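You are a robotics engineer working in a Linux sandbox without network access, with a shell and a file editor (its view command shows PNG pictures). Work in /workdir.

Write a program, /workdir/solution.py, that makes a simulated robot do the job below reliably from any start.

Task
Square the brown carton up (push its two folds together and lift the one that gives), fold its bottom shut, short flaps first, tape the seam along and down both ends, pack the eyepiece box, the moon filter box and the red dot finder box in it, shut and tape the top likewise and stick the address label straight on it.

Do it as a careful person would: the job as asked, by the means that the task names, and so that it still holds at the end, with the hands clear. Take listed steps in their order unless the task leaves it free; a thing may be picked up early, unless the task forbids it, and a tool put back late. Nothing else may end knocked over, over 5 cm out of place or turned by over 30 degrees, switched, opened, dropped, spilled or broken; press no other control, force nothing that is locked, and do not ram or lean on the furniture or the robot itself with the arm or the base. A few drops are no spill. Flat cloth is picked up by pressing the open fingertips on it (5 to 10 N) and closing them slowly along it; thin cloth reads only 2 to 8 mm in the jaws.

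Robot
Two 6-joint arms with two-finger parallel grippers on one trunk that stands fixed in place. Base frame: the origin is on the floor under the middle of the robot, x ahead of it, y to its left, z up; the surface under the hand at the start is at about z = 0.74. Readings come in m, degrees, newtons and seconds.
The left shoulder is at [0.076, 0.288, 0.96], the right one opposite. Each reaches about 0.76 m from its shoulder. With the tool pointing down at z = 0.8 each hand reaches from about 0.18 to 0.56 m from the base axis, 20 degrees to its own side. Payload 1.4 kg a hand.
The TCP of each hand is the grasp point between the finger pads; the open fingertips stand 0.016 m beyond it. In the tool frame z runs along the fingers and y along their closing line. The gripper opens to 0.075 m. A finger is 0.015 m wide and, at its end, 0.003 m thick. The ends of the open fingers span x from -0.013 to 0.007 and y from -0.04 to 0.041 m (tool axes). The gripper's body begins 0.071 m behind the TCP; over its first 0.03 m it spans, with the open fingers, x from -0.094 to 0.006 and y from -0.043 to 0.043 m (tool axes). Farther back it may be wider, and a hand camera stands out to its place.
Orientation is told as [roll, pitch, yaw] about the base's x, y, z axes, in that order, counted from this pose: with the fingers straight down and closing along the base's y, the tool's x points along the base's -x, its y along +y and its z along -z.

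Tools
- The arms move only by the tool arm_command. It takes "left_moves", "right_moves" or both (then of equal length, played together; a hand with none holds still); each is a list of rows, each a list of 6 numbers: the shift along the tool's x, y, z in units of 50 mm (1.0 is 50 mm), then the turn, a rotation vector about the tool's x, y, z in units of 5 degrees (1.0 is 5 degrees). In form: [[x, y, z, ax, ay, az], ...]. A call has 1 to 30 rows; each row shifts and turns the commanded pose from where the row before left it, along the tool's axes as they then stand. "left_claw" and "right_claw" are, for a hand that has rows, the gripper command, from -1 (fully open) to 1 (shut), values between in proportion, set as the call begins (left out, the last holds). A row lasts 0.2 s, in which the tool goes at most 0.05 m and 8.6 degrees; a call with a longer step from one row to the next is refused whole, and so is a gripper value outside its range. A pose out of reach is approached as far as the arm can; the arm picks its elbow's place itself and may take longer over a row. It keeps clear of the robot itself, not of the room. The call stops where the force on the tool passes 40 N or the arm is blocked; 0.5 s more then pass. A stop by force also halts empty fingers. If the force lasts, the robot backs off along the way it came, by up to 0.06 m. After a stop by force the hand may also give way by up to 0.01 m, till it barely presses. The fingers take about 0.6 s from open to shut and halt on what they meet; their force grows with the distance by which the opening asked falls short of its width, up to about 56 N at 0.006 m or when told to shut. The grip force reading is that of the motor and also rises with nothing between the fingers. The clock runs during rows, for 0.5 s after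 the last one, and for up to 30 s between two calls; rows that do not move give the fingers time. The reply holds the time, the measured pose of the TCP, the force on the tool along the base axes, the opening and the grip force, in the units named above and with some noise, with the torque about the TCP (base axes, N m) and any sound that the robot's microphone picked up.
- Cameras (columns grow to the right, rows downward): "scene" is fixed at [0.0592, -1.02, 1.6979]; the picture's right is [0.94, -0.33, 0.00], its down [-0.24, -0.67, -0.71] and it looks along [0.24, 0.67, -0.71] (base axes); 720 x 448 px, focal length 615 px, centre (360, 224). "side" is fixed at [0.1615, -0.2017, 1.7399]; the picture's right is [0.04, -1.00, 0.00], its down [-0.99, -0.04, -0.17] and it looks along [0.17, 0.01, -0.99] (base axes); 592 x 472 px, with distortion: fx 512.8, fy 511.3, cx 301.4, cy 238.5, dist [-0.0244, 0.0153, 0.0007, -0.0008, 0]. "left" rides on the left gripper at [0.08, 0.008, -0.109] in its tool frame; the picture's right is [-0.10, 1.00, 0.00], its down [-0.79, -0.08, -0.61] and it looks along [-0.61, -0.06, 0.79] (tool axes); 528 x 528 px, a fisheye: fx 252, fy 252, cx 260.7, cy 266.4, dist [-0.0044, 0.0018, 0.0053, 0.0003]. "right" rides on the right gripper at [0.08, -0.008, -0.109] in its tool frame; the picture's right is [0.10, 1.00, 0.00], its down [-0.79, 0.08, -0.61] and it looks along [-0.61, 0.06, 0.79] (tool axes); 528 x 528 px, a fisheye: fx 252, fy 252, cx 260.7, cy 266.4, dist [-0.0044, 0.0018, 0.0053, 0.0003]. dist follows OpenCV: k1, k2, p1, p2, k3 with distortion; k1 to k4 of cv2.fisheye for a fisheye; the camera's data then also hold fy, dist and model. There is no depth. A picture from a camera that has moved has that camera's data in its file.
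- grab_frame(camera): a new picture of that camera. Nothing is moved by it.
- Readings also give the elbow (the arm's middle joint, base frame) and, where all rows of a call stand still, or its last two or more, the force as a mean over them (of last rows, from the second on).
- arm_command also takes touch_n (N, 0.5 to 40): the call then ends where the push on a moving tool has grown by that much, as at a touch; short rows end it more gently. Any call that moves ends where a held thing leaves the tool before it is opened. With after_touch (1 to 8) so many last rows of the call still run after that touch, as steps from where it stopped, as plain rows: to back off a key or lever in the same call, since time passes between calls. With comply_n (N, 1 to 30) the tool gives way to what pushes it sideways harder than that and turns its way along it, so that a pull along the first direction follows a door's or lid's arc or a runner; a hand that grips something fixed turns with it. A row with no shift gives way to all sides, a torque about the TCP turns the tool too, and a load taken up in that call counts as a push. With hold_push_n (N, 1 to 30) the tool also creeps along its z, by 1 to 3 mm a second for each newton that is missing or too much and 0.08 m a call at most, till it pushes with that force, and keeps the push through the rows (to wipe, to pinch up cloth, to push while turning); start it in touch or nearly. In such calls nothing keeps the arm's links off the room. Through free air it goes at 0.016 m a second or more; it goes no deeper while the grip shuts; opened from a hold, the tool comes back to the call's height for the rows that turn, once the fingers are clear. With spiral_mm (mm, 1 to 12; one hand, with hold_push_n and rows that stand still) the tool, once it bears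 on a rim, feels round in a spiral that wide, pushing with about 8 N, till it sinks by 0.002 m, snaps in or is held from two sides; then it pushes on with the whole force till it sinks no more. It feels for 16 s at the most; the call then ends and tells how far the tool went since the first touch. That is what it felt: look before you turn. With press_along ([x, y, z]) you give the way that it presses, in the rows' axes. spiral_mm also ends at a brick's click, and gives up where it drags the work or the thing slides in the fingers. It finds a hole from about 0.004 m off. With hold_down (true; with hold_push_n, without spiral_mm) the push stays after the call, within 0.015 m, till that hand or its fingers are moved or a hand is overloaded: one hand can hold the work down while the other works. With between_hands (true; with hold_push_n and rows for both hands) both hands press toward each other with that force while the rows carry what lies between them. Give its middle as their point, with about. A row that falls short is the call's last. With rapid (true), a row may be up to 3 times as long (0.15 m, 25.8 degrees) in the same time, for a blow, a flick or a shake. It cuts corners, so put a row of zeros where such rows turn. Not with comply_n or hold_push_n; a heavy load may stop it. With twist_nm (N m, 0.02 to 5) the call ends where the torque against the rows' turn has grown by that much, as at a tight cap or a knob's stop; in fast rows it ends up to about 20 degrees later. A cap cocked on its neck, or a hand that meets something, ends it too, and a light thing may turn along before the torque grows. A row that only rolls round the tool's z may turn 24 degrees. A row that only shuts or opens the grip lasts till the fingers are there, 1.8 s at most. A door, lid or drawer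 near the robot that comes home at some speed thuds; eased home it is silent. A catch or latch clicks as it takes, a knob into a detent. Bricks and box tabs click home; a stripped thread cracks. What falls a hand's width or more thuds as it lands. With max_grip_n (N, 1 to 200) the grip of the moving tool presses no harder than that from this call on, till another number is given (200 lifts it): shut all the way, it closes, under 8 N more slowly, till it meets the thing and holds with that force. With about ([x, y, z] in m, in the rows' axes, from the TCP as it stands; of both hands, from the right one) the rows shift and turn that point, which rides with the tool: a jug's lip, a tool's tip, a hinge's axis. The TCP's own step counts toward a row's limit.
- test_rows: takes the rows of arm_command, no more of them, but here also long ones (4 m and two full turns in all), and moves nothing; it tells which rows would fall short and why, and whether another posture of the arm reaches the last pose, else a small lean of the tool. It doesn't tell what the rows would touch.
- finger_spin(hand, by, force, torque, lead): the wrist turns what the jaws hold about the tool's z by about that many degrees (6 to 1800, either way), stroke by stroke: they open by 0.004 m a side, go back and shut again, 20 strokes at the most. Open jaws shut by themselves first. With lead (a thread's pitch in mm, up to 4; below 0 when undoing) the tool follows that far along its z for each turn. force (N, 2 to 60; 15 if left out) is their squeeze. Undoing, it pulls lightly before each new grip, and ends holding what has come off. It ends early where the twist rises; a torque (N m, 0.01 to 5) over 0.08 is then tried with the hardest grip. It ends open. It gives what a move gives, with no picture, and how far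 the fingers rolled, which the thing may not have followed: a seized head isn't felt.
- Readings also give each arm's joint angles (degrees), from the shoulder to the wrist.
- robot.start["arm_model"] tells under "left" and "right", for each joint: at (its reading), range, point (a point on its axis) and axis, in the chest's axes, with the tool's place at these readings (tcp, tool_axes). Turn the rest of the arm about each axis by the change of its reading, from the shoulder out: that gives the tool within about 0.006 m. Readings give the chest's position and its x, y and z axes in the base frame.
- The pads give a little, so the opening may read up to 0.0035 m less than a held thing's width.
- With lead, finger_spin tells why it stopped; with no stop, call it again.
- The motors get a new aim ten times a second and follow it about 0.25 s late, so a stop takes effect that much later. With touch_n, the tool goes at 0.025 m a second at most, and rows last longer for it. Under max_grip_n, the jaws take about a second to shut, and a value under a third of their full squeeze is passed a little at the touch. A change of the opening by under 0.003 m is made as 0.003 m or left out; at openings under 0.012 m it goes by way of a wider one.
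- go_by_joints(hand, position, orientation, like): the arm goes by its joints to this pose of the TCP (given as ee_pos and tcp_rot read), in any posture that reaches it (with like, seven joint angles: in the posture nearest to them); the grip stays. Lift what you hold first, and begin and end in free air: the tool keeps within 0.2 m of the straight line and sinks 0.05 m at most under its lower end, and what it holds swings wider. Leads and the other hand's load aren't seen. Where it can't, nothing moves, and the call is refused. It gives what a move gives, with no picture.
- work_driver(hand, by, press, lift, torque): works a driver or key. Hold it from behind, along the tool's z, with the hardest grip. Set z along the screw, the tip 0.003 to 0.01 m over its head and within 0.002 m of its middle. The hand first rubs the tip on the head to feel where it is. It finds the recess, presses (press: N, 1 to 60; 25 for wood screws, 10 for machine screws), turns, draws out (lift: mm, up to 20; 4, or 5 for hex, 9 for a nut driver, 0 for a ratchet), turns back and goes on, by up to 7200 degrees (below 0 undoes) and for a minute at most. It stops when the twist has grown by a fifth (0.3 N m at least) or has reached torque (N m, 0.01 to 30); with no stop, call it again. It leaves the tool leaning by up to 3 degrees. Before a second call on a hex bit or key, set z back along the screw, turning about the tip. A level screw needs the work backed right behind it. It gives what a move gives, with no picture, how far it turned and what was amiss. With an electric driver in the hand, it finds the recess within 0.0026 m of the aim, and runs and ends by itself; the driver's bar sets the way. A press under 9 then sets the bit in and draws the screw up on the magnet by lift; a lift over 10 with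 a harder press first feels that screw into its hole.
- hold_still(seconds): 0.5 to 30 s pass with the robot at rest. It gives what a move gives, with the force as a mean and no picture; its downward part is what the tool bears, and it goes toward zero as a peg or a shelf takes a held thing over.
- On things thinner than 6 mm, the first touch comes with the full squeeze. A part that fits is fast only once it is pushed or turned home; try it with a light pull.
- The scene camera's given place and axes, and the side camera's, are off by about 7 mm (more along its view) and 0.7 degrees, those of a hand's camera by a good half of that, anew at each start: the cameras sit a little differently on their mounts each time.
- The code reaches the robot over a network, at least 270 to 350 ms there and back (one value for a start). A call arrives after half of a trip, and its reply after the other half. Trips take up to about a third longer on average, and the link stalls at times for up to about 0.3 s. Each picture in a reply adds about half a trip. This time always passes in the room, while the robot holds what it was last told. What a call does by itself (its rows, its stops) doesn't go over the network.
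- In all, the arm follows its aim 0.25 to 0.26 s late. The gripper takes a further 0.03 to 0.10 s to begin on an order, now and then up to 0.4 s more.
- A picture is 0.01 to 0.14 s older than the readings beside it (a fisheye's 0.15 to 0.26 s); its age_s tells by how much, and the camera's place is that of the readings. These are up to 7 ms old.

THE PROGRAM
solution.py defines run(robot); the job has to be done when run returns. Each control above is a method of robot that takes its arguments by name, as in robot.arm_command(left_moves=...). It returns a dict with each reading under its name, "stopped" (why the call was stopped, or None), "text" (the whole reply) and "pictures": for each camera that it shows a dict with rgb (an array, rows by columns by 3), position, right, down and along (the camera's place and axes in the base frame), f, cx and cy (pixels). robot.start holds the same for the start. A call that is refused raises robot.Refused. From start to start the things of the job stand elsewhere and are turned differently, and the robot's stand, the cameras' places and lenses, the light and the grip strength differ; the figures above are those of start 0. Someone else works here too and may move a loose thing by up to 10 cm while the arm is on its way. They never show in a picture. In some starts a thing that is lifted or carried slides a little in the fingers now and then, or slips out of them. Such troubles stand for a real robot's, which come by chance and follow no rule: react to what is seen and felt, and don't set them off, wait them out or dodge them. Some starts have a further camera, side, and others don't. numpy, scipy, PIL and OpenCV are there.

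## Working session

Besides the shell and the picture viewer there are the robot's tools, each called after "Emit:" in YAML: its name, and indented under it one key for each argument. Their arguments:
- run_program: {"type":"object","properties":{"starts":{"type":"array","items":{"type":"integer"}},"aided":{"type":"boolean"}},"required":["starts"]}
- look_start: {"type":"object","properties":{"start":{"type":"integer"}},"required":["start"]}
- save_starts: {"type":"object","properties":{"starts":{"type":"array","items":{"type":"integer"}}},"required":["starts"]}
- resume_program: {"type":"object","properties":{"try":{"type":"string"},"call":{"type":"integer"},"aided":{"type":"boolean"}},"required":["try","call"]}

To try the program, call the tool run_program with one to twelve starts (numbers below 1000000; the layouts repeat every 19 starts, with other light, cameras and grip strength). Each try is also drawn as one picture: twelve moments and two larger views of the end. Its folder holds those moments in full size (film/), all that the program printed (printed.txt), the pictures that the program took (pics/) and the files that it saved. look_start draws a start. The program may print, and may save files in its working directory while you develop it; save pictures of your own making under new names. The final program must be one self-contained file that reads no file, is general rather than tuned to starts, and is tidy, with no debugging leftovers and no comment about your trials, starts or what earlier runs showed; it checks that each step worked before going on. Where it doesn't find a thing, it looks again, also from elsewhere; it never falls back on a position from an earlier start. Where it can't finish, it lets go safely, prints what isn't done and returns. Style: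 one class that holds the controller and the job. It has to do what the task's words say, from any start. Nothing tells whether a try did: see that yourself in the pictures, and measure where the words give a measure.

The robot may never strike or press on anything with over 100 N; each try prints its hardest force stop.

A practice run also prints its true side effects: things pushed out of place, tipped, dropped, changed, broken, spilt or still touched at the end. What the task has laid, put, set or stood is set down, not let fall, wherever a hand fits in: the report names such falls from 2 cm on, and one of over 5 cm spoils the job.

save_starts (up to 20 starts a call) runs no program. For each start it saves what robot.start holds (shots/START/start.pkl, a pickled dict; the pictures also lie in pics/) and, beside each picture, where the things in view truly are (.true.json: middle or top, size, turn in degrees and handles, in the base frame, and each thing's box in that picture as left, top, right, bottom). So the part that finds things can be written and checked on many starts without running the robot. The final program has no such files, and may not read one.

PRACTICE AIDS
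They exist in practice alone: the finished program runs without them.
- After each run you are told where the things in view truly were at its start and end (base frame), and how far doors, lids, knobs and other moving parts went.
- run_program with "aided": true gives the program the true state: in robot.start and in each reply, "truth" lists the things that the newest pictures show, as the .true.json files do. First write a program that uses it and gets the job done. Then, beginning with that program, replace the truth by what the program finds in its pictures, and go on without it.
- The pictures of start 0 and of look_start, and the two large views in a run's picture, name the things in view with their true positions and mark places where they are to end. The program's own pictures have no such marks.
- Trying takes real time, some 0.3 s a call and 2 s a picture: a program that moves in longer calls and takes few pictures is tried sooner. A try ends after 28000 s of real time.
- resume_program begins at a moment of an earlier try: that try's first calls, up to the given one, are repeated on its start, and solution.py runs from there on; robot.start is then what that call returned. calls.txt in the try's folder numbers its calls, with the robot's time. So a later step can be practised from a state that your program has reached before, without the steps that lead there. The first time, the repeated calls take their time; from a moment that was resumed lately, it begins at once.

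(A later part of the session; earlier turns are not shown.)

```bash
cd /workdir; cat src/e_strokes.py src/g_job.py
```

```text
# ---------------------------------------------------------------- what the hands do to the carton

CORNER, FLAPS = 6, 7
FAR, LEFT_END, NEAR, RIGHT_END = range(4)
GROUND, OVERLAP = TABLE + PLY, 0.032
STANDING, RESTING = TABLE + HINGE[0] + FLAP, TABLE + HINGE[0] + PLY


def lying(carton, corner):
    """The carton on its long wall, with that wall where it is and the next one at this angle."""
    def rise(angle):
        return WIDTH / 2 * (heading(carton.yaw) * cos(angle) + Z * sin(angle))

    return carton.changed([0, 1, 2, CORNER], [*(carton.centre + rise(corner) - rise(carton.state[CORNER])), corner])


def folds(carton):
    """The middles of the fold that stays on the table and of the opposite one, which rises."""
    diagonal = carton.axes @ (LENGTH / 2 * X + WIDTH / 2 * heading(carton.state[CORNER]))
    return carton.centre - diagonal, carton.centre + diagonal


def flaps_at(carton, flaps, angle):
    return carton.changed([FLAPS + flap for flap in flaps], angle)


def leaning(about, angles, axes):
    """Each of the orientations, turned by each of the angles."""
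    return (turn(about, np.array(angles, float))[:, None] @ axes).reshape(-1, 3, 3)


BOTH_WAYS = leaning(Z, (0, 180), TOOL_DOWN)


def dragging(hands, carton, target):
    """Two fingertips press on the flat carton and draw it to the target."""
    reaches = []
    for name, along in ((LEFT, -0.1), (RIGHT, 0.11)):
        start, end = (each.centre + along * heading(each.yaw) + 0.005 * Z for each in (carton, target))
        steps = [Step(start + 0.03 * Z, -Z), Step(start, -Z), Step(start, -Z, -6 * Z),
                 Step(end, -Z, -6 * Z + 2 * unit(end - start)), Step(end, -Z), Step(end + 0.03 * Z, -Z)]
        reaches.append(Reach(hands[name].set(0), steps, ANY, ((1 + ANY[:, 2, 2]) / 0.15) ** 2))
    return reaches


def squaring(hands, carton, force):
    """One fingertip on the table pushes the low fold, the other pushes the opposite fold towards it and lifts it."""
    along, across, start = heading(carton.yaw), heading(carton.yaw + 90), carton.state[CORNER]
    steps = {}
    for name, fold, way in zip(HANDS, folds(carton) - vec(PLY, 0.008)[:, None] * Z, (along, -along)):
        steps[name] = [Step(fold - 0.013 * way + 0.025 * Z, -Z), Step(fold - 0.013 * way, -Z, -2.5 * Z)]
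    steps[LEFT] += [steps[LEFT][1], steps[LEFT][1]._replace(force=3 * along - 2.5 * Z)]
    steps[RIGHT] += [Step(fold + shift * along + 0.001 * Z, -Z) for shift in (0.013, -0.013 - OVERLAP)]
    for corner, push, shift, lean in ((2, 12, 0, 0), (8, 14, 0, 0), (8, force - 4, 0, 0), (11, force, 0, 0), (22, 18, 0, 0),
                                      (32, 13, 0, 0), (45, 10, 0, 0), (60, 6, 0, 0), (72, 4, 0, 0), (83, 3, 0, 2),
                                      (83, 3, 0.001, 4), (86, 3, 0.07, 15), (100, 3, 0.1, 24), (114, 3, 0.1, 26)):
        low, high = folds(lying(carton, max(corner, start))) + shift * along
        push = min(push, 500 / start) * unit(high - low)
        steps[LEFT].append(Step(low + 0.014 * Z, along, push * (X + Y), turn(across, -lean)) if shift else
                           Step(low, along, push - 2 * Z, turn(across, -lean)))
        steps[RIGHT].append(Step(high - 0.008 * Z, -along, 0.4 * Z - push))
    pitches, reaches = np.arange(-16, 17, 4), []
    for name, lean in ((LEFT, -30), (RIGHT, 6)):
        offered = leaning(along, pitches, turn(across, lean) @ turn(Z, carton.yaw + 90) @ BOTH_WAYS)
        reaches.append(Reach(hands[name].set(0), steps[name], offered, np.repeat(pitches / 8, 2) ** 2, berth=0.008))
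    return reaches


def overbending(hands, carton):
    """A fingertip on the upper wall takes the lying carton far past square; another keeps it from sliding at first."""
    along, low, start = heading(carton.yaw), folds(carton)[0], carton.state[CORNER]
    stop, presser = [], []
    for corner, up, pull, press, back, lift in (
            (start, 0.025, 0, 0, 0.02, 0.025), (start, 0, 0, 0, 0.01, 0), (start, 0, 0.5, 2, 0, 0), (start + 8, 0, 3, 3, 0, 0), (max(start + 9, 80), 0, 4, 5, 0, 0),
           
            (95, 0, 4, 6, 0, 0), (110, 0, 2, 7, 0, 0), (110, 0, 1, 8, 0.02, 0.012), (112, 0, 1, 8, 0.14, 0.12),
            (125, 0, 0, 6, 0.15, 0.13), (138, 0, 0, 5, 0.15, 0.13), (120, 0, 0, 0, 0.15, 0.13), (95, 0.02, 0, 0, 0.15, 0.13)):
        bent = lying(carton, corner)
        stop.append(Step(low - back * along + lift * Z, along, (pull * along - 2 * Z) * (back == 0), work=bent.boxes))
        presser.append(Step(folds(bent)[1] - 0.045 * along + (PLY + up) * Z, -Z, -pull * along - press * Z))
    return [Reach(hands[LEFT].set(0), stop, ANY, berth=0.004),
            Reach(hands[RIGHT].set(0), presser, ANY, ((1 + ANY[:, 2, 2]) / 0.1) ** 2)]


def squeezing(hands, cartons, pivot, follow, force):
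    """Two fingertips take the carton by its short walls, between which it is free to swing, and carry it along."""
    reaches, count = [], len(cartons)
    for name in HANDS:
        side, steps, dislike = np.sign(cartons[0].axes[1, 0]) * SIDE[name], [], 0
        for carton, gap, push in zip(cartons[:1] * 2 + cartons + cartons[-1:], [0.025] + [0] * (count + 1) + [0.025],
                                     [0, 0] + [force] * (count - 1) + [2, 0]):
            centre, _, axes = carton.boxes[LEFT_END if side > 0 else RIGHT_END]
            inward, twist = axes[:, 1], turn(Z, follow * wrapped(carton.yaw - cartons[0].yaw))
            face = centre + axes @ vec(side * pivot[1], -PLY / 2, pivot[2])
            steps.append(Step(face - gap * inward, inward, push * (0.1 * Z - side * carton.axes[:, 0]), twist,
                              [Box(face + 0.1 * inward, vec(0.17, 0.1, 0.17), axes)]))
            slant = np.abs(inward @ twist @ ANY)  # Only a corner of the fingertip lets the carton swing.
            dislike = np.maximum(dislike, (np.maximum(vec(0.25, 0.4, 0.6) - slant, 0) ** 2).sum(1) / 0.08 ** 2)
        reaches.append(Reach(hands[name].set(0), steps, ANY, dislike))
    return reaches


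class Fold(Reach):
    """A fingertip that folds an upper flap from where it stands to a goal, some way aside of its middle."""

    def __init__(self, hand, carton, flap, goal, radius, aside=0.0):
        self.carton, self.flap, self.goal, self.radius, self.aside = carton, flap, goal, radius, aside
        self.start = carton.state[FLAPS + flap]
        steps = [self.step(self.start, gap=0.02)] + [self.step(angle) for angle in np.linspace(self.start + 15, goal, 4)]
        super().__init__(hand.set(0), steps, ANY, berth=0.008)

    def step(self, angle, gap=0.0):
        boxes = flaps_at(self.carton, [self.flap], angle).boxes
        centre, _, axes = boxes[4 + self.flap]
        point = centre + axes @ vec(self.aside * np.interp(angle, (40, 110), (1, 0.5)), PLY / 2 + gap, self.radius - FLAP / 2)
        force = np.interp(angle, (0, 15, 45, 80), (0.5, 6, 6, 3)) if self.start < 20 else 2.5
        return Step(point, -axes[:, 1], -axes[:, 1] * force * (gap == 0), work=boxes)

    def angle(self, point):
        """The flap's angle when the fingertip is at the point."""
        centre, _, axes = flaps_at(self.carton, [self.flap], 0).boxes[4 + self.flap]
        _, out, up = (point - centre) @ axes + vec(0, PLY / 2, FLAP / 2)
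        return np.degrees(np.arctan2(-out, up) + PLY / self.radius)


def tucking(hands, carton, pusher, flap, held, aside):
    """One hand pinches a long flap, the other folds a short flap in, pushing near the wall that is held."""
    toward = 1 if (held - flap) % 4 == 1 else -1
    centre, _, axes = carton.boxes[4 + held]
    steps = [Step(centre + axes @ vec(0.035 * toward, 0, up), work=carton.boxes) for up in (0.06, 0.018)]
    offered = leaning(axes[:, 1], range(-70, 71, 7), turn(Z, carton.yaw) @ BOTH_WAYS)
    return [Fold(hands[pusher], carton, flap, 110, 0.062, aside * toward), Reach(hands[OTHER[pusher]].set(0.045), steps, offered)]


def folding(hands, carton, flaps, goal, radius):
    """The two hands fold opposite flaps in together, so that their pushes cancel."""
    return [Fold(hands[name], carton, flap, goal, radius) for name, flap in zip(HANDS, flaps)]


# ---------------------------------------------------------------- what the hands do with the tape gun and the goods

GUN_WEIGHT, HANDLE, ROLLER_RADIUS = 4.5, 0.022, 0.012
TAPING_GRIP = vec(-0.05, -0.018, -0.005), turn(Y, -10) @ BOTH_WAYS[1]
TURNING_GRIP = vec(-0.085, -0.018, -0.005), BOTH_WAYS[0]
END, TOP = LENGTH / 2 + PLY + ROLLER_RADIUS, HINGE[0] + PLY + ROLLER_RADIUS


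def in_tool(thing, tcp, axes):
    return thing.posed((thing.centre - tcp) @ axes, axes.T @ thing.axes)


def at_gun(hand, guns, grip):
    """Down to the handle of the gun where it lies first, and up from there and from each further place."""
    steps = [Step(gun.centre + gun.axes @ grip[0] + up * Z, twist=gun.axes, work=gun.boxes) for gun in guns for up in (0.08, 0)]
    return Reach(hand.set(0.052), steps, grip[1][None])


def roller_step(carton, along, up, tilt, push=0.0, press=0.0):
    """The gun's roller along the seam from the middle and above the top; the gun leans forward by the tilt."""
    seam, level = heading(carton.yaw), turn(Z, carton.yaw)
    return Step(carton.centre + along * seam + (TOP + up) * Z, None, push * seam - press * Z,
                level @ turn(Y, tilt) @ np.column_stack([-Z, -X, Y]))


def taping(hands, carton):
    """The gun's way up the first end and on, with the other hand on both flaps; then the rest, with it beside the seam."""
    gun = hands[RIGHT]
    if not gun.held:
        gun = gun.set(HANDLE, in_tool(Thing(gun_parts, ZERO), *TAPING_GRIP), GUN_WEIGHT)

    def rolling(*steps):
        return Reach(gun, [roller_step(carton, *step) for step in steps], gun.held.axes.T[None],
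                     at=gun.held.centre + gun.held.axes @ ROLLER)

    level, shut = turn(Z, carton.yaw), carton.changed(slice(FLAPS, FLAPS + 4), 90).boxes
    astride, beside = (carton.centre + level @ vec(x, y, HINGE[0] + PLY) for x, y in ((0.055, 0), (0.01, -0.042)))
    waiting = Step(beside + level @ vec(0, -0.06, 0.04), -Z)
    return ([rolling((-END - 0.025, -0.07, -10), (-END, -0.07, -10, 6), (-END, -0.02, -10, 6), (-0.04, 0, 0, 1, 7)),
             Reach(hands[LEFT].set(0.063), [Step(astride + 0.07 * Z, -Z), Step(astride, -Z, -14 * Z, work=shut)],
                   leaning(level[:, 1], range(-60, 61, 6), level @ BOTH_WAYS))],
            [rolling((-0.04, 0, 0, 1, 7), (0.02, 0, 20, 1, 7), (0.075, 0, 42, 1, 7), (0.075, 0, 42, 1, 7), (END, 0, 42),
                     (END, -0.075, 42, -5), (END, -0.07, 22, -4), (END + 0.025, -0.06, 30), (END + 0.025, 0.03, 20)),
             Reach(hands[LEFT].set(0), [waiting] * 3 + [Step(beside + 0.02 * Z, -Z), Step(beside, -Z, -13 * Z, work=shut)], ANY)])


def packing(hand, box, target, work):
    """Ways to take the box by its upper sides and to lower it to the target, among the boxes of the work."""
    size, pitches = box.state[6:], np.arange(-40, 41, 5)
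    offered = leaning(X, pitches, turn(Z, 90) @ BOTH_WAYS)
    for along, flip in itertools.product(np.linspace(-1, 1, 5) * (size[1] / 2 - 0.012), (0, 180)):
        end, grip = target.changed(3, target.yaw + flip), vec(0, along, size[2] / 2 - 0.015)
        steps = [Step(each.centre + each.axes @ grip + up * Z, -Z, twist=each.axes, work=boxes)
                 for each, up, boxes in ((box, 0.06, ()), (box, 0, ()), (end, 0.09, work), (end, 0.003, work))]
        yield Reach(hand.set(size[0] + 0.008), steps, offered, np.repeat(pitches / 30, 2) ** 2 + (along / 0.03) ** 2, berth=0.008)

    # ------------------------------------------------------------ choosing places

    def room(self, thing, *but):
        """The gap between the thing and the nearest other one, the table apart."""
        return distance(Outline(thing, 0.02).of(thing)[:, 0], self.boxes("table", *but)).min()

    def inside_edge(self, thing, along, across):
        """How far the given extent of the thing, along and across its yaw, stays from the table's front edge."""
        return thing.centre[0] - abs(along * cos(thing.yaw)) - abs(across * sin(thing.yaw)) - self.things["table"].centre[0]

    @staticmethod
    def cheapest(options, rate, most=25):
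        """Of (cost, option) pairs, the option that costs least once what rate gives for it is added."""
        best = (np.inf, None)
        for count, (cost, option) in enumerate(sorted(options, key=lambda pair: pair[0])):
            if cost > best[0] - 0.5 or count >= most * (1 if best[1] else 4):
                break
            best = min(best, (cost + rate(option), option), key=lambda pair: pair[0])
        if best[1] is None:
            raise Unfinished("there is no place where the hands can get at the work")
        return best[1]

    def best_way(self, ways, but=("carton",), beside=False):
        """The cheapest of several lists of reaches, planned."""
        return self.cheapest([(0, way) for way in ways], lambda way: self.plan(*way, but=but, beside=beside))

    def place_to_square(self):
        """Where the flat carton's folds are best to get at: where it lies, unless another place is much better."""
        carton, boxes, options = self.carton, self.boxes("carton"), [(-5, self.carton)]
        for x, y, yaw in itertools.product(np.arange(0.28, 0.53, 0.025), np.arange(-0.3, -0.08, 0.015), (-100, -90, -80)):
            there = carton.changed([0, 1, 3], (x, y, yaw))
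            if self.inside_edge(there, 0.18, 0.05) > 0.02:
                options.append(((norm(there.centre - carton.centre) + abs(yaw - carton.yaw) * 0.002) / 0.05, there))

        def rate(there):
            lack = max(0.02 - self.room(there, "carton"), 0)
            return plan(squaring(self.hands, there, 26), boxes) + (lack / 0.008) ** 2 if lack < 0.018 else np.inf

        return self.cheapest(options, rate, 150)

    def station(self, height):
        """A place for the standing carton where its seam can be taped and its flaps be folded."""
        options, boxes = [], self.boxes("carton")
        for x, y, yaw in itertools.product(np.arange(0.36, 0.56, 0.02), np.arange(-0.2, -0.01, 0.02), range(120, 141, 5)):
            carton = Thing(carton_parts, (x, y, height), yaw, shape=[90] + [0] * 8)
            if self.inside_edge(carton, 0.11, 0.08) > 0.01:
                lack = max(0.07 - self.room(carton, "carton"), 0)
                options.append(((lack / 0.02) ** 2 + ((yaw - 139 - 100 * y) / 6) ** 2 + ((x - 0.42) / 0.06) ** 2
                                + ((yaw - 125) / 15) ** 2, carton))
        return self.cheapest(options, lambda carton: sum(plan(way, boxes) for way in taping(self.hands, carton)), 12)

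    # ------------------------------------------------------------ squaring the carton and standing it up

    def drag(self, target):
        reaches = dragging(self.hands, self.carton, target)
        self.begin(*self.best_way([reaches]))
        self.carry_on(reaches, 1, 3)
        self.carry_on(reaches, 3, speed=STEADY)
        self.track(target)

    def push_folds(self, force):
        """Pushes the carton's two folds together and lifts the one that gives."""
        def span():
            return norm(self.where(lifter, lifter.steps[4]) - self.where(stop, stop.steps[4]))

        stop, lifter = reaches = self.best_way([squaring(self.hands, self.carton, force)])
        carton, along = self.carton, heading(self.carton.yaw)
        self.begin(*reaches)
        self.feel({reach: reach.steps[1] for reach in reaches})
        opened = self.carry_on(reaches, 2, 4) and span() > norm(np.subtract(*folds(carton))) - 0.8 * OVERLAP
        if opened:
            for reach in reaches:
                reach.bias += along * dot(self.where(reach, reach.steps[4]) - reach.steps[4].point, along)
            self.carry_on(reaches, 4, 8, 0.06, rest=3)
            before = span()
            opened = self.carry_on(reaches, 8, 11, 0.07) and (0.012 if carton.state[CORNER] < 30 else -0.02) < before - span() < 0.05
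        if opened:
            self.carry_on(reaches, 11, None, 0.08, rest=3)
            self.withdraw({LEFT: 0.005 * Z, RIGHT: 0.15 * along})
            carton = carton.changed(slice(2), (carton.centre + self.where(stop, stop.steps[4]) - folds(carton)[0])[:2])
        else:
            self.follow({reach: [reach.steps[4]._replace(force=ZERO)] for reach in reaches}, 0.07)
        self.withdraw({LEFT: 0.02 * Z - 0.02 * along, RIGHT: 0.02 * Z + 0.02 * along})
        self.track(*(lying(carton, corner) for corner in np.arange(2, 68, 5)[::-1 if opened else 1]))

    def overbend(self):
        """Takes the walls so far past square that they spring back to about square."""
        reaches = self.best_way([overbending(self.hands, self.carton)])
        self.begin(*reaches)
        self.carry_on(reaches, 1, 3)
        self.carry_on(reaches, 3, 8, 0.06)
        self.carry_on(reaches, 8, 11, 0.12, rest=10)
        self.carry_on(reaches, 11, speed=STEADY)
        self.track(*(lying(self.carton, corner) for corner in range(88, 30, -5)))

    def square(self):
        for attempt in range(9):
            corner = self.carton.state[CORNER]
            if corner > 76:
                return
            if corner > 52:
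                self.overbend()
                continue
            for _ in range(3 if corner < 15 else 0):
                target = self.place_to_square()
                if target is self.carton:
                    break
                self.drag(target)
            self.push_folds(25)
        raise Unfinished("the carton could not be squared")

    def swing(self, cartons, pivot, force):
        """Carries the carton, hanging between two fingertips, through these poses and lets go."""
        reaches = self.best_way([squeezing(self.hands, cartons, pivot, follow, force) for follow in (1, 0.7, 0.4)])
        self.begin(*reaches)
        self.settle({reach: reach.steps[0] for reach in reaches})
        self.follow({reach: reach.steps[1:3] for reach in reaches})
        self.follow({reach: reach.steps[3:-3] for reach in reaches}, 0.07, rest=4)
        self.follow({reach: reach.steps[-3:] for reach in reaches})

    def stand_up(self):
        station, pivot = self.station(STANDING), vec(0, 0, 0.04)
        start = self.carton
        end = station.changed([3, CORNER], (station.yaw - 180, start.state[CORNER]))
        lifted = end.changed([0, 1, 2, 3], (*(start.centre + 0.01 * start.axes[:, 2])[:2], STANDING + 0.035, start.yaw))
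        self.swing([start, lifted, end.changed(2, STANDING + 0.035), end.changed(2, STANDING + 0.02), end.changed(2, STANDING + 0.003)],
                   pivot, 4)
        self.carton = end.changed(3, station.yaw)
        self.track(self.carton, scans=[(CORNER, range(70, 111, 3))])

    # ------------------------------------------------------------ flaps

    def bend(self, *folds):
        """Takes the fingertips round with their flaps, never far ahead of them, and back."""
        angle = min(fold.start for fold in folds)
        goal, lead = folds[0].goal, angle - 8
        for _ in range(18):
            lead = min(lead + 16, angle + 20, goal)
            steps = {fold: [fold.step(lead)] for fold in folds}
            if not self.follow(steps, 0.06, gain=0.6):
                break
            angle = min(fold.angle(self.where(fold, steps[fold][0])) for fold in folds)
            if angle > goal - 4:
                break
        for fold in folds:
            fold.bias = ZERO
        self.follow({fold: [fold.step(back, 0.003) for back in np.linspace(angle, 0.4 * angle, 5)] for fold in folds}, STEADY)
        self.carton = flaps_at(self.carton, [fold.flap for fold in folds], 0.55 * angle)

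    def tuck(self, options, aside):
        """Folds one short flap of the loose carton while the other hand holds a long flap."""
        fold, holder = self.best_way([tucking(self.hands, self.carton, name, flap, held, aside)
                                      for flap, held in options for name in HANDS])
        self.begin(fold, holder)
        self.settle({holder: holder.steps[1], fold: fold.steps[0]})
        self.grip(holder.hand.set(0), 25)
        self.bend(fold)
        self.grip(holder.hand)
        self.follow({holder: holder.steps[:1]}, STEADY)
        self.track(self.carton, scans=[(FLAPS + fold.flap, range(0, 90, 4))])

    def grip(self, hand, force=200):
        """Opens or shuts a hand where it stands and returns the opening that it reaches."""
        self.hands[hand.name] = hand
        claw = 1 if hand.held else 1 - 2 * hand.width / OPEN
        self.call("arm_command", **{f"{hand.name}_moves": [[0] * 6] * 4, f"{hand.name}_claw": claw}, max_grip_n=force)
        return self.reading[f"{hand.name}_grip_width"]

    def fold_both(self, flaps, goal, radius):
        folds = self.best_way([folding(self.hands, self.carton, order, goal, radius) for order in (flaps, flaps[::-1])])
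        self.begin(*folds)
        self.settle({fold: fold.steps[0] for fold in folds})
        self.bend(*folds)
        self.track(self.carton, scans=[(FLAPS + flap, range(0, 96, 4)) for flap in flaps])

    def fold_short_flaps(self):
        shear = ((LEFT_END, FAR), (RIGHT_END, NEAR)) if self.carton.state[CORNER] < 90 else ((LEFT_END, NEAR), (RIGHT_END, FAR))
        self.tuck(shear, 0.058)
        standing = min((LEFT_END, RIGHT_END), key=lambda flap: self.carton.state[FLAPS + flap])
        self.tuck(((standing, FAR), (standing, NEAR)), 0.025)
        self.fold_both((LEFT_END, RIGHT_END), 146, 0.055)

    def fold_long_flaps(self):
        self.fold_both((FAR, NEAR), 88, 0.06)
```

```bash
cd /workdir; cat src/f_control.py dev/devjob.py; cat solution.py tools/t.sh tools/ed.py dev/dryrun.py dev/fake.py
```

```text
# ---------------------------------------------------------------- the controller and the job

FAST, STEADY, GENTLE = 0.24, 0.09, 0.045
JOINT_FRICTION = np.radians([0.22, 0.55, 0.55, 0.45, 0.4, 0.4])
SURVEY = (((0.33, 0.2, 1.02), (0, -10, 0)), ((0.42, 0.25, 0.96), (0, 0, 0)), ((0.4, 0.15, 1.0), (-40, -20, 0)),
          ((0.38, 0.1, 1.0), (-30, -15, 20)), ((0.4, 0.1, 1.0), (-85, -45, 0)))
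SIDES = {LEFT: vec(-0.3, 1, 1.1), RIGHT: vec(0.1, -1, 1.1)}
OTHER_SIDES = {LEFT: vec(-0.6, 0.5, 1.3), RIGHT: vec(-0.7, -0.6, 1.2)}


class Unfinished(Exception):
    """A step that could not be done."""


class Job:
    def __init__(self, robot):
        self.robot, self.reading = robot, robot.start
        self.calibration = Calibration()
        self.hands = {name: Hand(name, self.calibration, OPEN) for name in HANDS}
        self.aim = {name: self.read_joints(name) for name in HANDS}
        self.play = {name: np.zeros(6) for name in HANDS}
        self.things = {"table": Thing(table_parts, (0.15, 0, TABLE))}
        self.scene_eye = vec(*robot.start["pictures"]["scene"]["position"])

    # ------------------------------------------------------------ moving

    def call(self, control, **arguments):
        try:
            self.reading = {**self.reading, **getattr(self.robot, control)(**arguments)}
        except self.robot.Refused as refusal:
            raise Unfinished(f"the robot refused {control}: {refusal}") from refusal
        return self.reading

    def read_joints(self, name):
        axes = Rotation.from_euler("xyz", self.reading[f"{name}_tcp_rot"], degrees=True).as_matrix() @ TOOL_DOWN
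        return inverse(name, vec(*self.reading[f"{name}_ee_pos"]), axes)

    def joints(self, name):
        return self.read_joints(name) + self.calibration.offsets(name)

    def arm(self, name):
        return forward(name, self.joints(name))

    def spheres(self, name):
        return self.hands[name].spheres(self.joints(name))

    def boxes(self, *but):
        return [MOUNT] + [box for name, thing in self.things.items() if name not in but for box in thing.boxes]

    def move(self, paths, speed=FAST, rest=0, **options):
        """Leads the tools straight from one set of joint angles to the next. Returns whether nothing stopped them."""
        poses, aims = {}, {}
        for name, path in paths.items():
            aims[name] = [self.aim[name]]
            for order in self.hands[name].order(np.array(path)):
                change = order - aims[name][-1] + self.play[name]
                self.play[name] = np.clip(self.play[name] + 2 * change, -JOINT_FRICTION, JOINT_FRICTION)
                aims[name].append(order + self.play[name])
            if not np.isfinite(aims[name]).all():
                raise Unfinished(f"a place is out of the {name} hand's reach")
            poses[name] = forward(name, np.array(aims[name]))
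        spin = min(42, 15 + 150 * speed)
        times = np.max([np.maximum(norm(np.diff(arm.tcp, axis=0)) / speed, apart(arm.axes[1:], arm.axes[:-1]) / spin)
                        for arm in poses.values()], 0)
        times = np.r_[0, np.cumsum(times + 1e-6)]
        ticks = np.r_[np.linspace(0, times[-1], int(times[-1] / 0.2) + 2), [times[-1]] * rest]
        rows = {}
        for name, arm in poses.items():
            tcp, axes = interp1d(times, arm.tcp, axis=0)(ticks), Slerp(times, Rotation.from_matrix(arm.axes))(ticks)
            rows[name] = np.hstack([axes[:-1].inv().apply(np.diff(tcp, axis=0)) / 0.05,
                                    (axes[:-1].inv() * axes[1:]).as_rotvec(degrees=True) / 5])
            self.aim[name] = aims[name][-1]
        for first in range(0, len(ticks) - 1, 30):
            moves = {f"{name}_moves": rows[name][first:first + 30].tolist() for name in paths}
            claws = {f"{name}_claw": 1 if self.hands[name].held else 1 - 2 * self.hands[name].width / OPEN for name in paths}
            reply = self.call("arm_command", **moves, **claws, **options)
            if reply["stopped"] or "out of reach" in reply["text"]:
                self.aim.update({name: self.read_joints(name) for name in (HANDS if reply["stopped"] else paths)})
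                return False
        return True

    def routes(self, goals):
        """Moves that bring the hands to their goals through free air: together if they can, else one by one."""
        boxes = self.boxes()
        for berth, order in itertools.product((0.025, 0.008), itertools.permutations(goals)):
            now, paths = {name: self.joints(name) for name in HANDS}, {}
            for name in order:
                other = OTHER[name]
                path = route(self.hands[name], now[name], goals[name], boxes, self.hands[other].spheres(now[other]), berth)
                if path is None:
                    break
                paths[name], now[name] = resampled(path, 30), goals[name]
            else:
                if len(paths) == 2:
                    gaps = between_spheres(*(self.hands[name].spheres(path) for name, path in paths.items())).min(1)
                    if gaps.min() > min(0.03, gaps[0] - 0.003, gaps[-1] - 0.003):
                        return [paths]
                return [{name: path} for name, path in paths.items()]
        raise Unfinished("no free way was found for the hands")

    def travel(self, goals, rest=0):
        for _ in range(3):
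            if all(self.move({name: path[1:] for name, path in paths.items()}, rest=rest) for paths in self.routes(goals)):
                return
        raise Unfinished("the hands were stopped on their way")

    def plan(self, *reaches, but=(), beside=False):
        """Plans the reaches among all things but the named ones and, if asked, beside the other hand as it stands."""
        parked = [self.spheres(OTHER[reaches[0].hand.name])] if beside else []
        for reach in reaches:
            reach.prefer(self.joints(reach.hand.name))
        return plan(reaches, self.boxes(*but), parked)

    def begin(self, *reaches, rest=0):
        """Brings the hands of planned reaches to their first steps."""
        if any(reach.axes is None for reach in reaches):
            raise Unfinished("the hands cannot get at the work")
        self.hands.update({reach.hand.name: reach.hand for reach in reaches})
        self.travel({reach.hand.name: reach.joints(reach.steps[0])[0] for reach in reaches}, rest)

    def where(self, reach, step):
        """Where the point is that the hand is to bring to the step."""
        arm = self.arm(reach.hand.name)
        return arm.tcp + reach.working_point(step, arm.axes)

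    def follow(self, steps, speed=GENTLE, gain=0.0, rest=0, **options):
        """Takes each reach through its steps; with a gain, makes up for that share of the miss from then on."""
        done = self.move({reach.hand.name: [reach.joints(step)[1] for step in path] for reach, path in steps.items()},
                         speed, rest, **options)
        for reach, path in steps.items():
            reach.bias = np.clip(reach.bias + gain * (path[-1].point - self.where(reach, path[-1])), -0.03, 0.03)
        return done

    def settle(self, steps, speed=GENTLE, within=0.0025):
        """Brings each reach exactly to its step in free air."""
        for _ in range(3):
            self.follow({reach: [step] for reach, step in steps.items()}, speed, gain=0.8)
            if all(norm(step.point - self.where(reach, step)) < within for reach, step in steps.items()):
                return

    def feel(self, steps, speed=0.035):
        """Presses on each step's place and, along the force, takes where the hand comes to rest for that place."""
        self.follow({reach: [step] for reach, step in steps.items()}, speed)
        for reach, step in steps.items():
            way = unit(step.force)
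            reach.bias = reach.bias + way * dot(self.where(reach, step) - step.point - reach.bias, way)

    def withdraw(self, shifts, speed=0.12):
        """Shifts hands from where they are, with no push left in them."""
        goals = {name: inverse(name, self.arm(name).tcp + shift, self.arm(name).axes) for name, shift in shifts.items()}
        for _ in range(2):
            if self.move({name: [goal] for name, goal in goals.items() if np.isfinite(goal).all()}, speed):
                return

    def carry_on(self, reaches, first, last=None, speed=GENTLE, **options):
        return self.follow({reach: reach.steps[first:last] for reach in reaches}, speed, **options)

    # ------------------------------------------------------------ looking

    def view(self, camera):
        picture = self.call("grab_frame", camera=camera)["pictures"][camera]
        view = View(camera, picture, self.read_joints(camera) if camera in HANDS else None)
        view.readings = {name: (self.hands[name], self.read_joints(name)) for name in HANDS}
        return view

    def sight(self, views):
        sight = Sight(views, self.calibration)
        for view in sight.views:
            spheres = [hand.spheres(joints + self.calibration.offsets(name)) for name, (hand, joints) in view.readings.items()]
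            view.mask(*(np.concatenate(column) for column in zip(*spheres)))
        return sight

    def look(self, target, sides=SIDES, away=0.21):
        """Pictures of the target from the fixed camera and from the hands, as nearly as can be from the given sides."""
        at, reaches = vec(0.04, 0, away), []
        for name, side in sides.items():
            toward = ANY @ unit(vec(0.08, 0, -0.109) - at)
            reaches.append(Reach(self.hands[name], [Step(target)], ANY, 12 * (1 - toward @ unit(side)), at, 0.03))
            reaches[-1].prefer(self.joints(name))
        line = Rotation.align_vectors([self.scene_eye - target], [X])[0].as_matrix()
        parked = [self.spheres(name) for name in HANDS if name not in sides]
        for clear in ([Box(target + 0.3 * line[:, 0], vec(0.3, 0.04, 0.04), line)], []):
            if plan(reaches, self.boxes() + clear, parked) < FEASIBLE:
                self.begin(*reaches, rest=1)
                break
        return self.glance(sides)

    def glance(self, names=HANDS):
        return self.sight([self.view(camera) for camera in (*names, "scene")])

    def find_things(self, sight):
        """Each thing as the pictures show it, with the share of its outline that was found."""
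        found = {name: self.find_box(sight, name) for name in GOODS}
        red = sight.spot("red", 0.03, (0.15, -0.7, 0.79), (0.7, -0.25, 0.79))
        for name, guess, spans in (
                ("board", Thing(solid, found["moon filter box"][0].centre * (X + Y) + (TABLE + BOARD[2] / 2) * Z,
                                found["eyepiece box"][0].yaw, shape=BOARD), (0.016, 0.016, 10)),
                ("gun", Thing(gun_parts, (red[0] + 0.03, red[1], TABLE + 0.029), colour="red"), (0.11, 0.06, 30)),
                ("feeder", Thing(feeder_parts, (0.55, 0.18, TABLE + 0.075), -90, colour="white"), (0.15, 0.18, 45)),
                ("sign", Thing(sign_parts, (0.65, -0.15, TABLE), colour="white"), (0.15, 0.2, 0)),
                ("carton", Thing(carton_parts, (0.42, -0.2, GROUND + 0.0026), -80, 0, 90, [2] + [0] * 8), (0.15, 0.15, 30))):
            found[name] = sight.locate([guess], spans, others=[box for thing, _ in found.values() for box in thing.boxes])
        return found

    @staticmethod
    def find_box(sight, name):
        size, colour = GOODS[name]
        z = TABLE + BOARD[2] + size[2] / 2
        place = sight.spot(colour, 0.02, (0.15, -0.15, z), (0.65, 0.5, z))
        return sight.locate([Thing(solid, place, shape=size, colour=colour)], (0.016, 0.016, 90), count=2)

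    def survey(self):
        """Looks at the table from several places, finds all things and calibrates the arms by what they saw."""
        for shift in (ZERO, vec(-0.04, 0.03, 0.04)):
            views = []
            for position, (yaw, pitch, roll) in SURVEY:
                self.travel({name: inverse(name, (position + shift) * vec(1, side, 1) + 0.07 * (side - 1) * Y,
                                           turn(Z, side * yaw) @ turn(Y, pitch) @ turn(X, side * roll) @ TOOL_DOWN)
                             for name, side in SIDE.items()}, rest=1)
                views += [self.view(name) for name in HANDS]
            for name in HANDS:
                self.calibration.learn_mounting([view for view in views if view.name == name])
            sight = self.sight(views + [self.view("scene")])
            sight.tie()
            found = self.find_things(sight)
            things, scores = sight.fit([thing for thing, _ in found.values()], [ON_TABLE] * len(found),
                                       reaches=(8, 6, 4, 3, 2, 2), keep=True)
            self.scores = dict(zip(found, scores))
            if min(scores) > 0.4:
                sight.teach(self.calibration)
                self.things.update(zip(found, things))
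                self.things["table"] = Thing(table_parts, (self.things["sign"].centre[0] - 0.385, 0, TABLE))
                self.gun_home = self.things["gun"]
                return
        raise Unfinished("not all things were found on the table")

    def find_carton(self, sight, guesses, spans, scans):
        others, lies, opened = self.boxes("carton", "table"), guesses[0].state[5] > 0, len(guesses) > 1 or guesses[0].state[CORNER] > 15
        spread = np.r_[ON_TABLE + (0, 0, 0.005 * (lies and opened), 0), 0, 0, 5 * opened, [0 if lies else 3] * 8]
        carton, score = sight.locate(guesses, spans, spread, others, 5 if len(guesses) > 1 else 2)
        if scans:
            for index, values in scans:
                carton = sight.scan(carton, index, values, others)
            (carton,), (score,) = sight.fit([carton], [spread], others)
        if lies:
            corner = np.clip(carton.state[CORNER], 2, 135)
            carton = carton.changed([2, CORNER], (GROUND + WIDTH / 2 * sin(corner), corner))
        return carton, score

    def track(self, *guesses, scans=()):
        """Finds the carton near one of the guesses; scans holds (index, values) for its unsure angles."""
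        self.carton = guesses[0]
        for spans, sides in (((0.035, 0.035, 10), SIDES), ((0.16, 0.16, 35), OTHER_SIDES)):
            carton, score = self.find_carton(self.look(guesses[0].centre + 0.03 * Z, sides), guesses, spans, scans)
            self.scores = [score]
            if score > 0.48:
                self.carton = carton
                return
        raise Unfinished("the carton was lost from sight")

    @property
    def carton(self):
        return self.things["carton"]

    @carton.setter
    def carton(self, carton):
        self.things["carton"] = carton
"""Development wrapper: logging, saved views, checkpoints."""
import sys, os, pickle, time, json
sys.path.insert(0,'/workdir/dev')
from job import *
np.set_printoptions(precision=3,suppress=True,linewidth=200)
def mm(v,k=1000): return ','.join(f'{x*k:.0f}' for x in np.ravel(v))
class Dev(Job):
    def __init__(s,robot):
        s.fake=type(robot).__name__=='Fake'; s.n=0; s.T={}; s.last={}; s.t0=time.process_time(); s.w0=time.time(); s.stage=None; s.scores={}
        s.resumed=robot.start.get('time',1)>0.01 and os.path.exists('/workdir/dev/resume.txt')
        if s.resumed:
            tr,n=open('/workdir/dev/resume.txt').read().split(); s.__dict__.update(pickle.load(open(f'/workdir/runs/{tr}/state{n}.pkl','rb'))); s.robot=robot; s.last={}
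            s.fake=type(robot).__name__=='Fake'; s.t0=time.process_time(); s.w0=time.time()
            if 'left_ee_pos' in robot.start: s.reading=robot.start
        else: super().__init__(robot)
        s.take(s.reading); s.changes()
    def take(s,r):
        s.seen=[]
        for t in r.get('truth') or []: k=t['name'].replace('brown carton ',''); s.T[k]=t; s.seen.append(k)
    def call(s,control,**k):
        r=super().call(control,**k); s.n+=1; s.take(r)
        if not s.fake:
            with open('log.pkl','ab') as f: pickle.dump((s.n,control,dict(s.aim),{k:v for k,v in r.items() if k!='pictures'}),f)
            if control=='arm_command':
                s.note(s.state(),False)
                for l in r['text'].split('\n'):
                    if not l.startswith(('time','left_','right_','chest','left joints allow','right joints allow','stops so far')): s.note('     > '+l[:200],'rip' not in l)
        return r
    def note(s,txt,show=True):
        if show and not getattr(s,'quiet',0): print(txt)
        if not s.fake:
            with open('trace.txt','a') as f: f.write(txt+'\n')
    def caller(s):
        f=sys._getframe(1); o=[]
        while f: o.append(f.f_code.co_name); f=f.f_back
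        return [n for n in o if n not in('caller','state','call','move','follow','carry_on','<genexpr>','withdraw','begin','<dictcomp>')][0][:6]
    def state(s):
        o=f'[{s.n}] {s.reading["time"]:.0f} {s.caller()}'
        for h in HANDS:
            a=s.arm(h); e=forward(h,s.read_joints(h)).tcp-forward(h,s.aim[h]).tcp
            o+=f' |{h[0]} {mm(a.tcp)} e{mm(e)} F{mm(s.reading[h+"_force"],1)} w{s.reading[h+"_grip_width"]*1000:.0f}'
        return o+' '+s.changes()
    def changes(s):
        o=[]
        for k in s.seen:
            t=s.T[k]
            if k in('inside','back wall') or 'centre' not in t: continue
            v=(round(t['now']),) if 'now' in t else (*[round(x*1000) for x in t['centre']],round(t.get('yaw',0)),t.get('tilt',0))
            n='W' if k.endswith('wall') else (k[0]+k.split()[1][0].upper() if 'now' in t else {'brown carton':'C','red tape gun':'G'}.get(k,k[:5]))
            key=n if n=='W' else k
            if key not in s.last: s.last[key]=v
            if max(abs(a-b) for a,b in zip(v,s.last[key]))>1: o.append(n+'='+','.join(map(str,v))); s.last[key]=v
        return ' '.join(o)
    def view(s,camera):
        v=super().view(camera)
        if not s.fake:
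            os.makedirs('my',exist_ok=True); p=dict(s.reading['pictures'][camera]); cv2.imwrite(f'my/{s.n:03d}_{camera}.png',p.pop('rgb')[...,::-1])
            pickle.dump((p,v.joints,v.readings,{k:s.T[k] for k in s.seen},s.things),open(f'my/{s.n:03d}_{camera}.pkl','wb'))
        return v
    def mark(s,stage):
        s.stage=stage; s.note(f'== {s.n} {stage} t={s.reading["time"]:.0f} cpu={time.process_time()-s.t0:.0f} wall={time.time()-s.w0:.0f}')
        s.save()
    def save(s):
        if not s.fake: pickle.dump({k:({a:b for a,b in v.items() if a!='pictures'} if k=='reading' else v) for k,v in s.__dict__.items() if k!='robot'},open(f'state{s.n}.pkl','wb'))
    def truth_carton(s):
        """centre, yaw and angles from the aided truth"""
        T=s.T; g=lambda k:vec(*T[k]['centre']); c=(g('brown carton')+g('back wall'))/2
        return c,T['brown carton']['yaw'],T['left wall']['now']
    def track(s,*g,**k):
        if s.fake:
            if not k.get('sight'): s.look(g[0].centre+.03*Z)
            s.carton=g[0]; return
        try: super().track(*g,**k)
        finally:
            try:
                c,yaw,W=s.truth_carton(); t=s.carton; fl={k[0]+k.split()[1][0].upper():round(v['now']) for k,v in s.T.items() if 'flap' in k and abs(v['now'])>4}
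                s.note(f'  track {s.n} sc{mm(s.scores,100)} at {mm(t.centre)} y{t.yaw:.0f} err {mm(t.centre-c)} y{wrapped(t.yaw-yaw,180):.1f} W{t.state[6]:.0f}/{W:.0f} fl {mm(t.state[7:11],1)} {fl} guess {mm(t.centre-g[0].centre)} y{t.yaw-g[0].yaw:.0f}')
            except Exception as e: s.note(f'  track ? {e!r}')
            s.save()
    def survey(s):
        if s.fake: s.things.update(pickle.load(open('/workdir/dev/layouts.pkl','rb'))[s.robot.n%19]); s.gun_home=s.things['gun']; return
        try: super().survey()
        finally:
            o=f'  survey sc{mm(list(s.scores.values()),100)}'
            for k,n in(('eyepiece box',)*2,('gun','red tape gun'),('feeder','address label')):
                if n in s.T and k in s.things: o+=f' {k[:3]} {mm(s.things[k].centre[:2]-s.T[n]["centre"][:2])} y{wrapped(s.things[k].yaw-s.T[n]["yaw"],180):.0f}'
            if 'carton' in s.things: o+=f' car {mm((s.carton.centre-s.truth_carton()[0])[:2])} sign {mm(s.things["sign"].centre[:2])}'
            s.note(o)
    def begin(s,*reaches,rest=0):
        if not rest:
            d=lambda r:'-' if r.axes is None else f'{r.hand.name[0]}{r.cost:.1f}/t{np.degrees(np.arccos(-r.axes[2,2])):.0f}a{np.degrees(np.arctan2(-r.axes[1,2],-r.axes[0,2])):.0f}c{np.degrees(np.arctan2(r.axes[1,0],r.axes[0,0])):.0f}'
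            s.note(f'  {s.n} {s.caller()} '+' '.join(map(d,reaches)),s.fake or max(r.cost for r in reaches)>5)
        super().begin(*reaches,rest=rest)
    def follow(s,steps,*a,**k):
        if s.fake: steps={r:[x._replace(force=ZERO) for x in (p[:1] if s.caller()=='push_f' and len(p)==2 else p)] for r,p in steps.items()}
        return super().follow(steps,*a,**k)
    def steps(s,names):
        for n in names[names.index(s.stage)+1 if s.stage in names else 0:]:
            try: getattr(s,n)()
            except Unfinished as e: s.note(f'UNFINISHED {n}: {e}'); return False
            except Exception as e:
                import traceback; s.note(traceback.format_exc(),False); s.note(f'CRASH {n}: {e!r} at '+' < '.join(f'{f.name}:{f.lineno}' for f in traceback.extract_tb(e.__traceback__)[::-1][:4])); return False
            s.mark(n)
        return True
import sys; sys.path.insert(0,'/workdir/dev')
from devjob import *
def run(robot):
    Dev(robot).steps(['survey','square','stand_up','fold_short_flaps','fold_long_flaps'])
#!/bin/sh
# t.sh RUN_start FROM TO : trace lines between two call numbers
awk -v a=$2 -v b=$3 '{ if (match($0,/^\[[0-9]+\]/)) n=substr($0,2,RLENGTH-2)+0; if (n>=a && n<=b) print }' /workdir/runs/$1/trace.txt | sed 's/ w0//g; s/-0\b/0/g' | cut -c1-${4:-190}
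"""helpers for editing src: swap(file, 'def name', new_text) replaces one def/class block"""
import re
def swap(f,head,new):
    p='/workdir/src/'+f; L=open(p).read().split('\n')
    idx=[i for i,l in enumerate(L) if l.strip().startswith(head+'(') or l.strip().startswith(head+':')]; assert len(idx)==1,(head,idx)
    i=idx[0]; ind=len(L[i])-len(L[i].lstrip()); j=i+1
    while j<len(L) and (not L[j].strip() or len(L[j])-len(L[j].lstrip())>ind): j+=1
    while not L[j-1].strip(): j-=1
    while L[i-1].strip().startswith('@'): i-=1
    if not new.strip():
        while j<len(L) and not L[j].strip(): j+=1
    L[i:j]=new.strip('\n').split('\n') if new.strip() else []
    open(p,'w').write('\n'.join(L))
def sub(f,a,b,n=1):
    p='/workdir/'+('' if '/' in f else 'src/')+f; s=open(p).read(); assert s.count(a)>=1 and (n!=1 or s.count(a)==1),(a,s.count(a)); open(p,'w').write(s.replace(a,b))
def add(f,new): open('/workdir/src/'+f,'a').write(new)
"""python dev/dryrun.py LAYOUTS STEPS  (comma separated) - kinematic dry run"""
import sys; sys.path.insert(0,'/workdir/dev')
from fake import *; from devjob import *
import traceback
for n in map(int,sys.argv[1].split(',')):
    print('LAYOUT',n); j=Dev(Fake(n)); j.quiet=len(sys.argv)>3
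    try: ok=j.steps(['survey']+sys.argv[2].split(',')); print(n,ok,j.stage,round(j.reading['time']),j.n,round(time.process_time()-j.t0))
    except Exception: traceback.print_exc()
"""Kinematic stand-in for the robot."""
import sys,pickle,glob,json; sys.path.insert(0,'/workdir/dev')
from job import *
class Fake:
    class Refused(Exception): pass
    def __init__(s,n):
        s.n=n; s.start=pickle.load(open(f'/workdir/shots/{n%19}/start.pkl','rb')); s.pics=s.start['pictures']; s.r=dict(s.start); s.rows=0; s.calls=0
        s.P={h:(vec(*s.r[h+'_ee_pos']),Rotation.from_euler('xyz',s.r[h+'_tcp_rot'],degrees=True).as_matrix()@TOOL_DOWN) for h in HANDS}
    def rep(s):
        r=dict(s.r); r['pictures']={}; r['stopped']=None; r['text']=''
        for h,(p,R) in s.P.items(): r[h+'_ee_pos']=list(p); r[h+'_tcp_rot']=list(Rotation.from_matrix(R@TOOL_DOWN).as_euler('xyz',degrees=True))
        return r
    def arm_command(s,**k):
        for h in HANDS:
            rows=k.get(h+'_moves',[]); assert len(rows)<=30
            for row in rows:
                p,R=s.P[h]; row=np.array(row); m=3 if k.get('rapid') else 1; assert norm(row[:3])<=1.0001*m and norm(row[3:])*5<=8.6*m,row
                s.P[h]=(p+R@row[:3]*.05,R@Rotation.from_rotvec(np.radians(row[3:]*5)).as_matrix())
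            if h+'_claw' in k: assert -1<=k[h+'_claw']<=1; s.r[h+'_grip_width']=(1-k[h+'_claw'])*OPEN/2
        s.r['time']+=0.85+0.2*max(len(k.get(h+'_moves',[])) for h in s.P); s.calls+=1
        return s.rep()
    def hold_still(s,seconds): s.r['time']+=seconds; return s.rep()
    def grab_frame(s,camera): s.r['time']+=.5; r=s.rep(); r['pictures']={camera:s.pics[camera]}; return r
```

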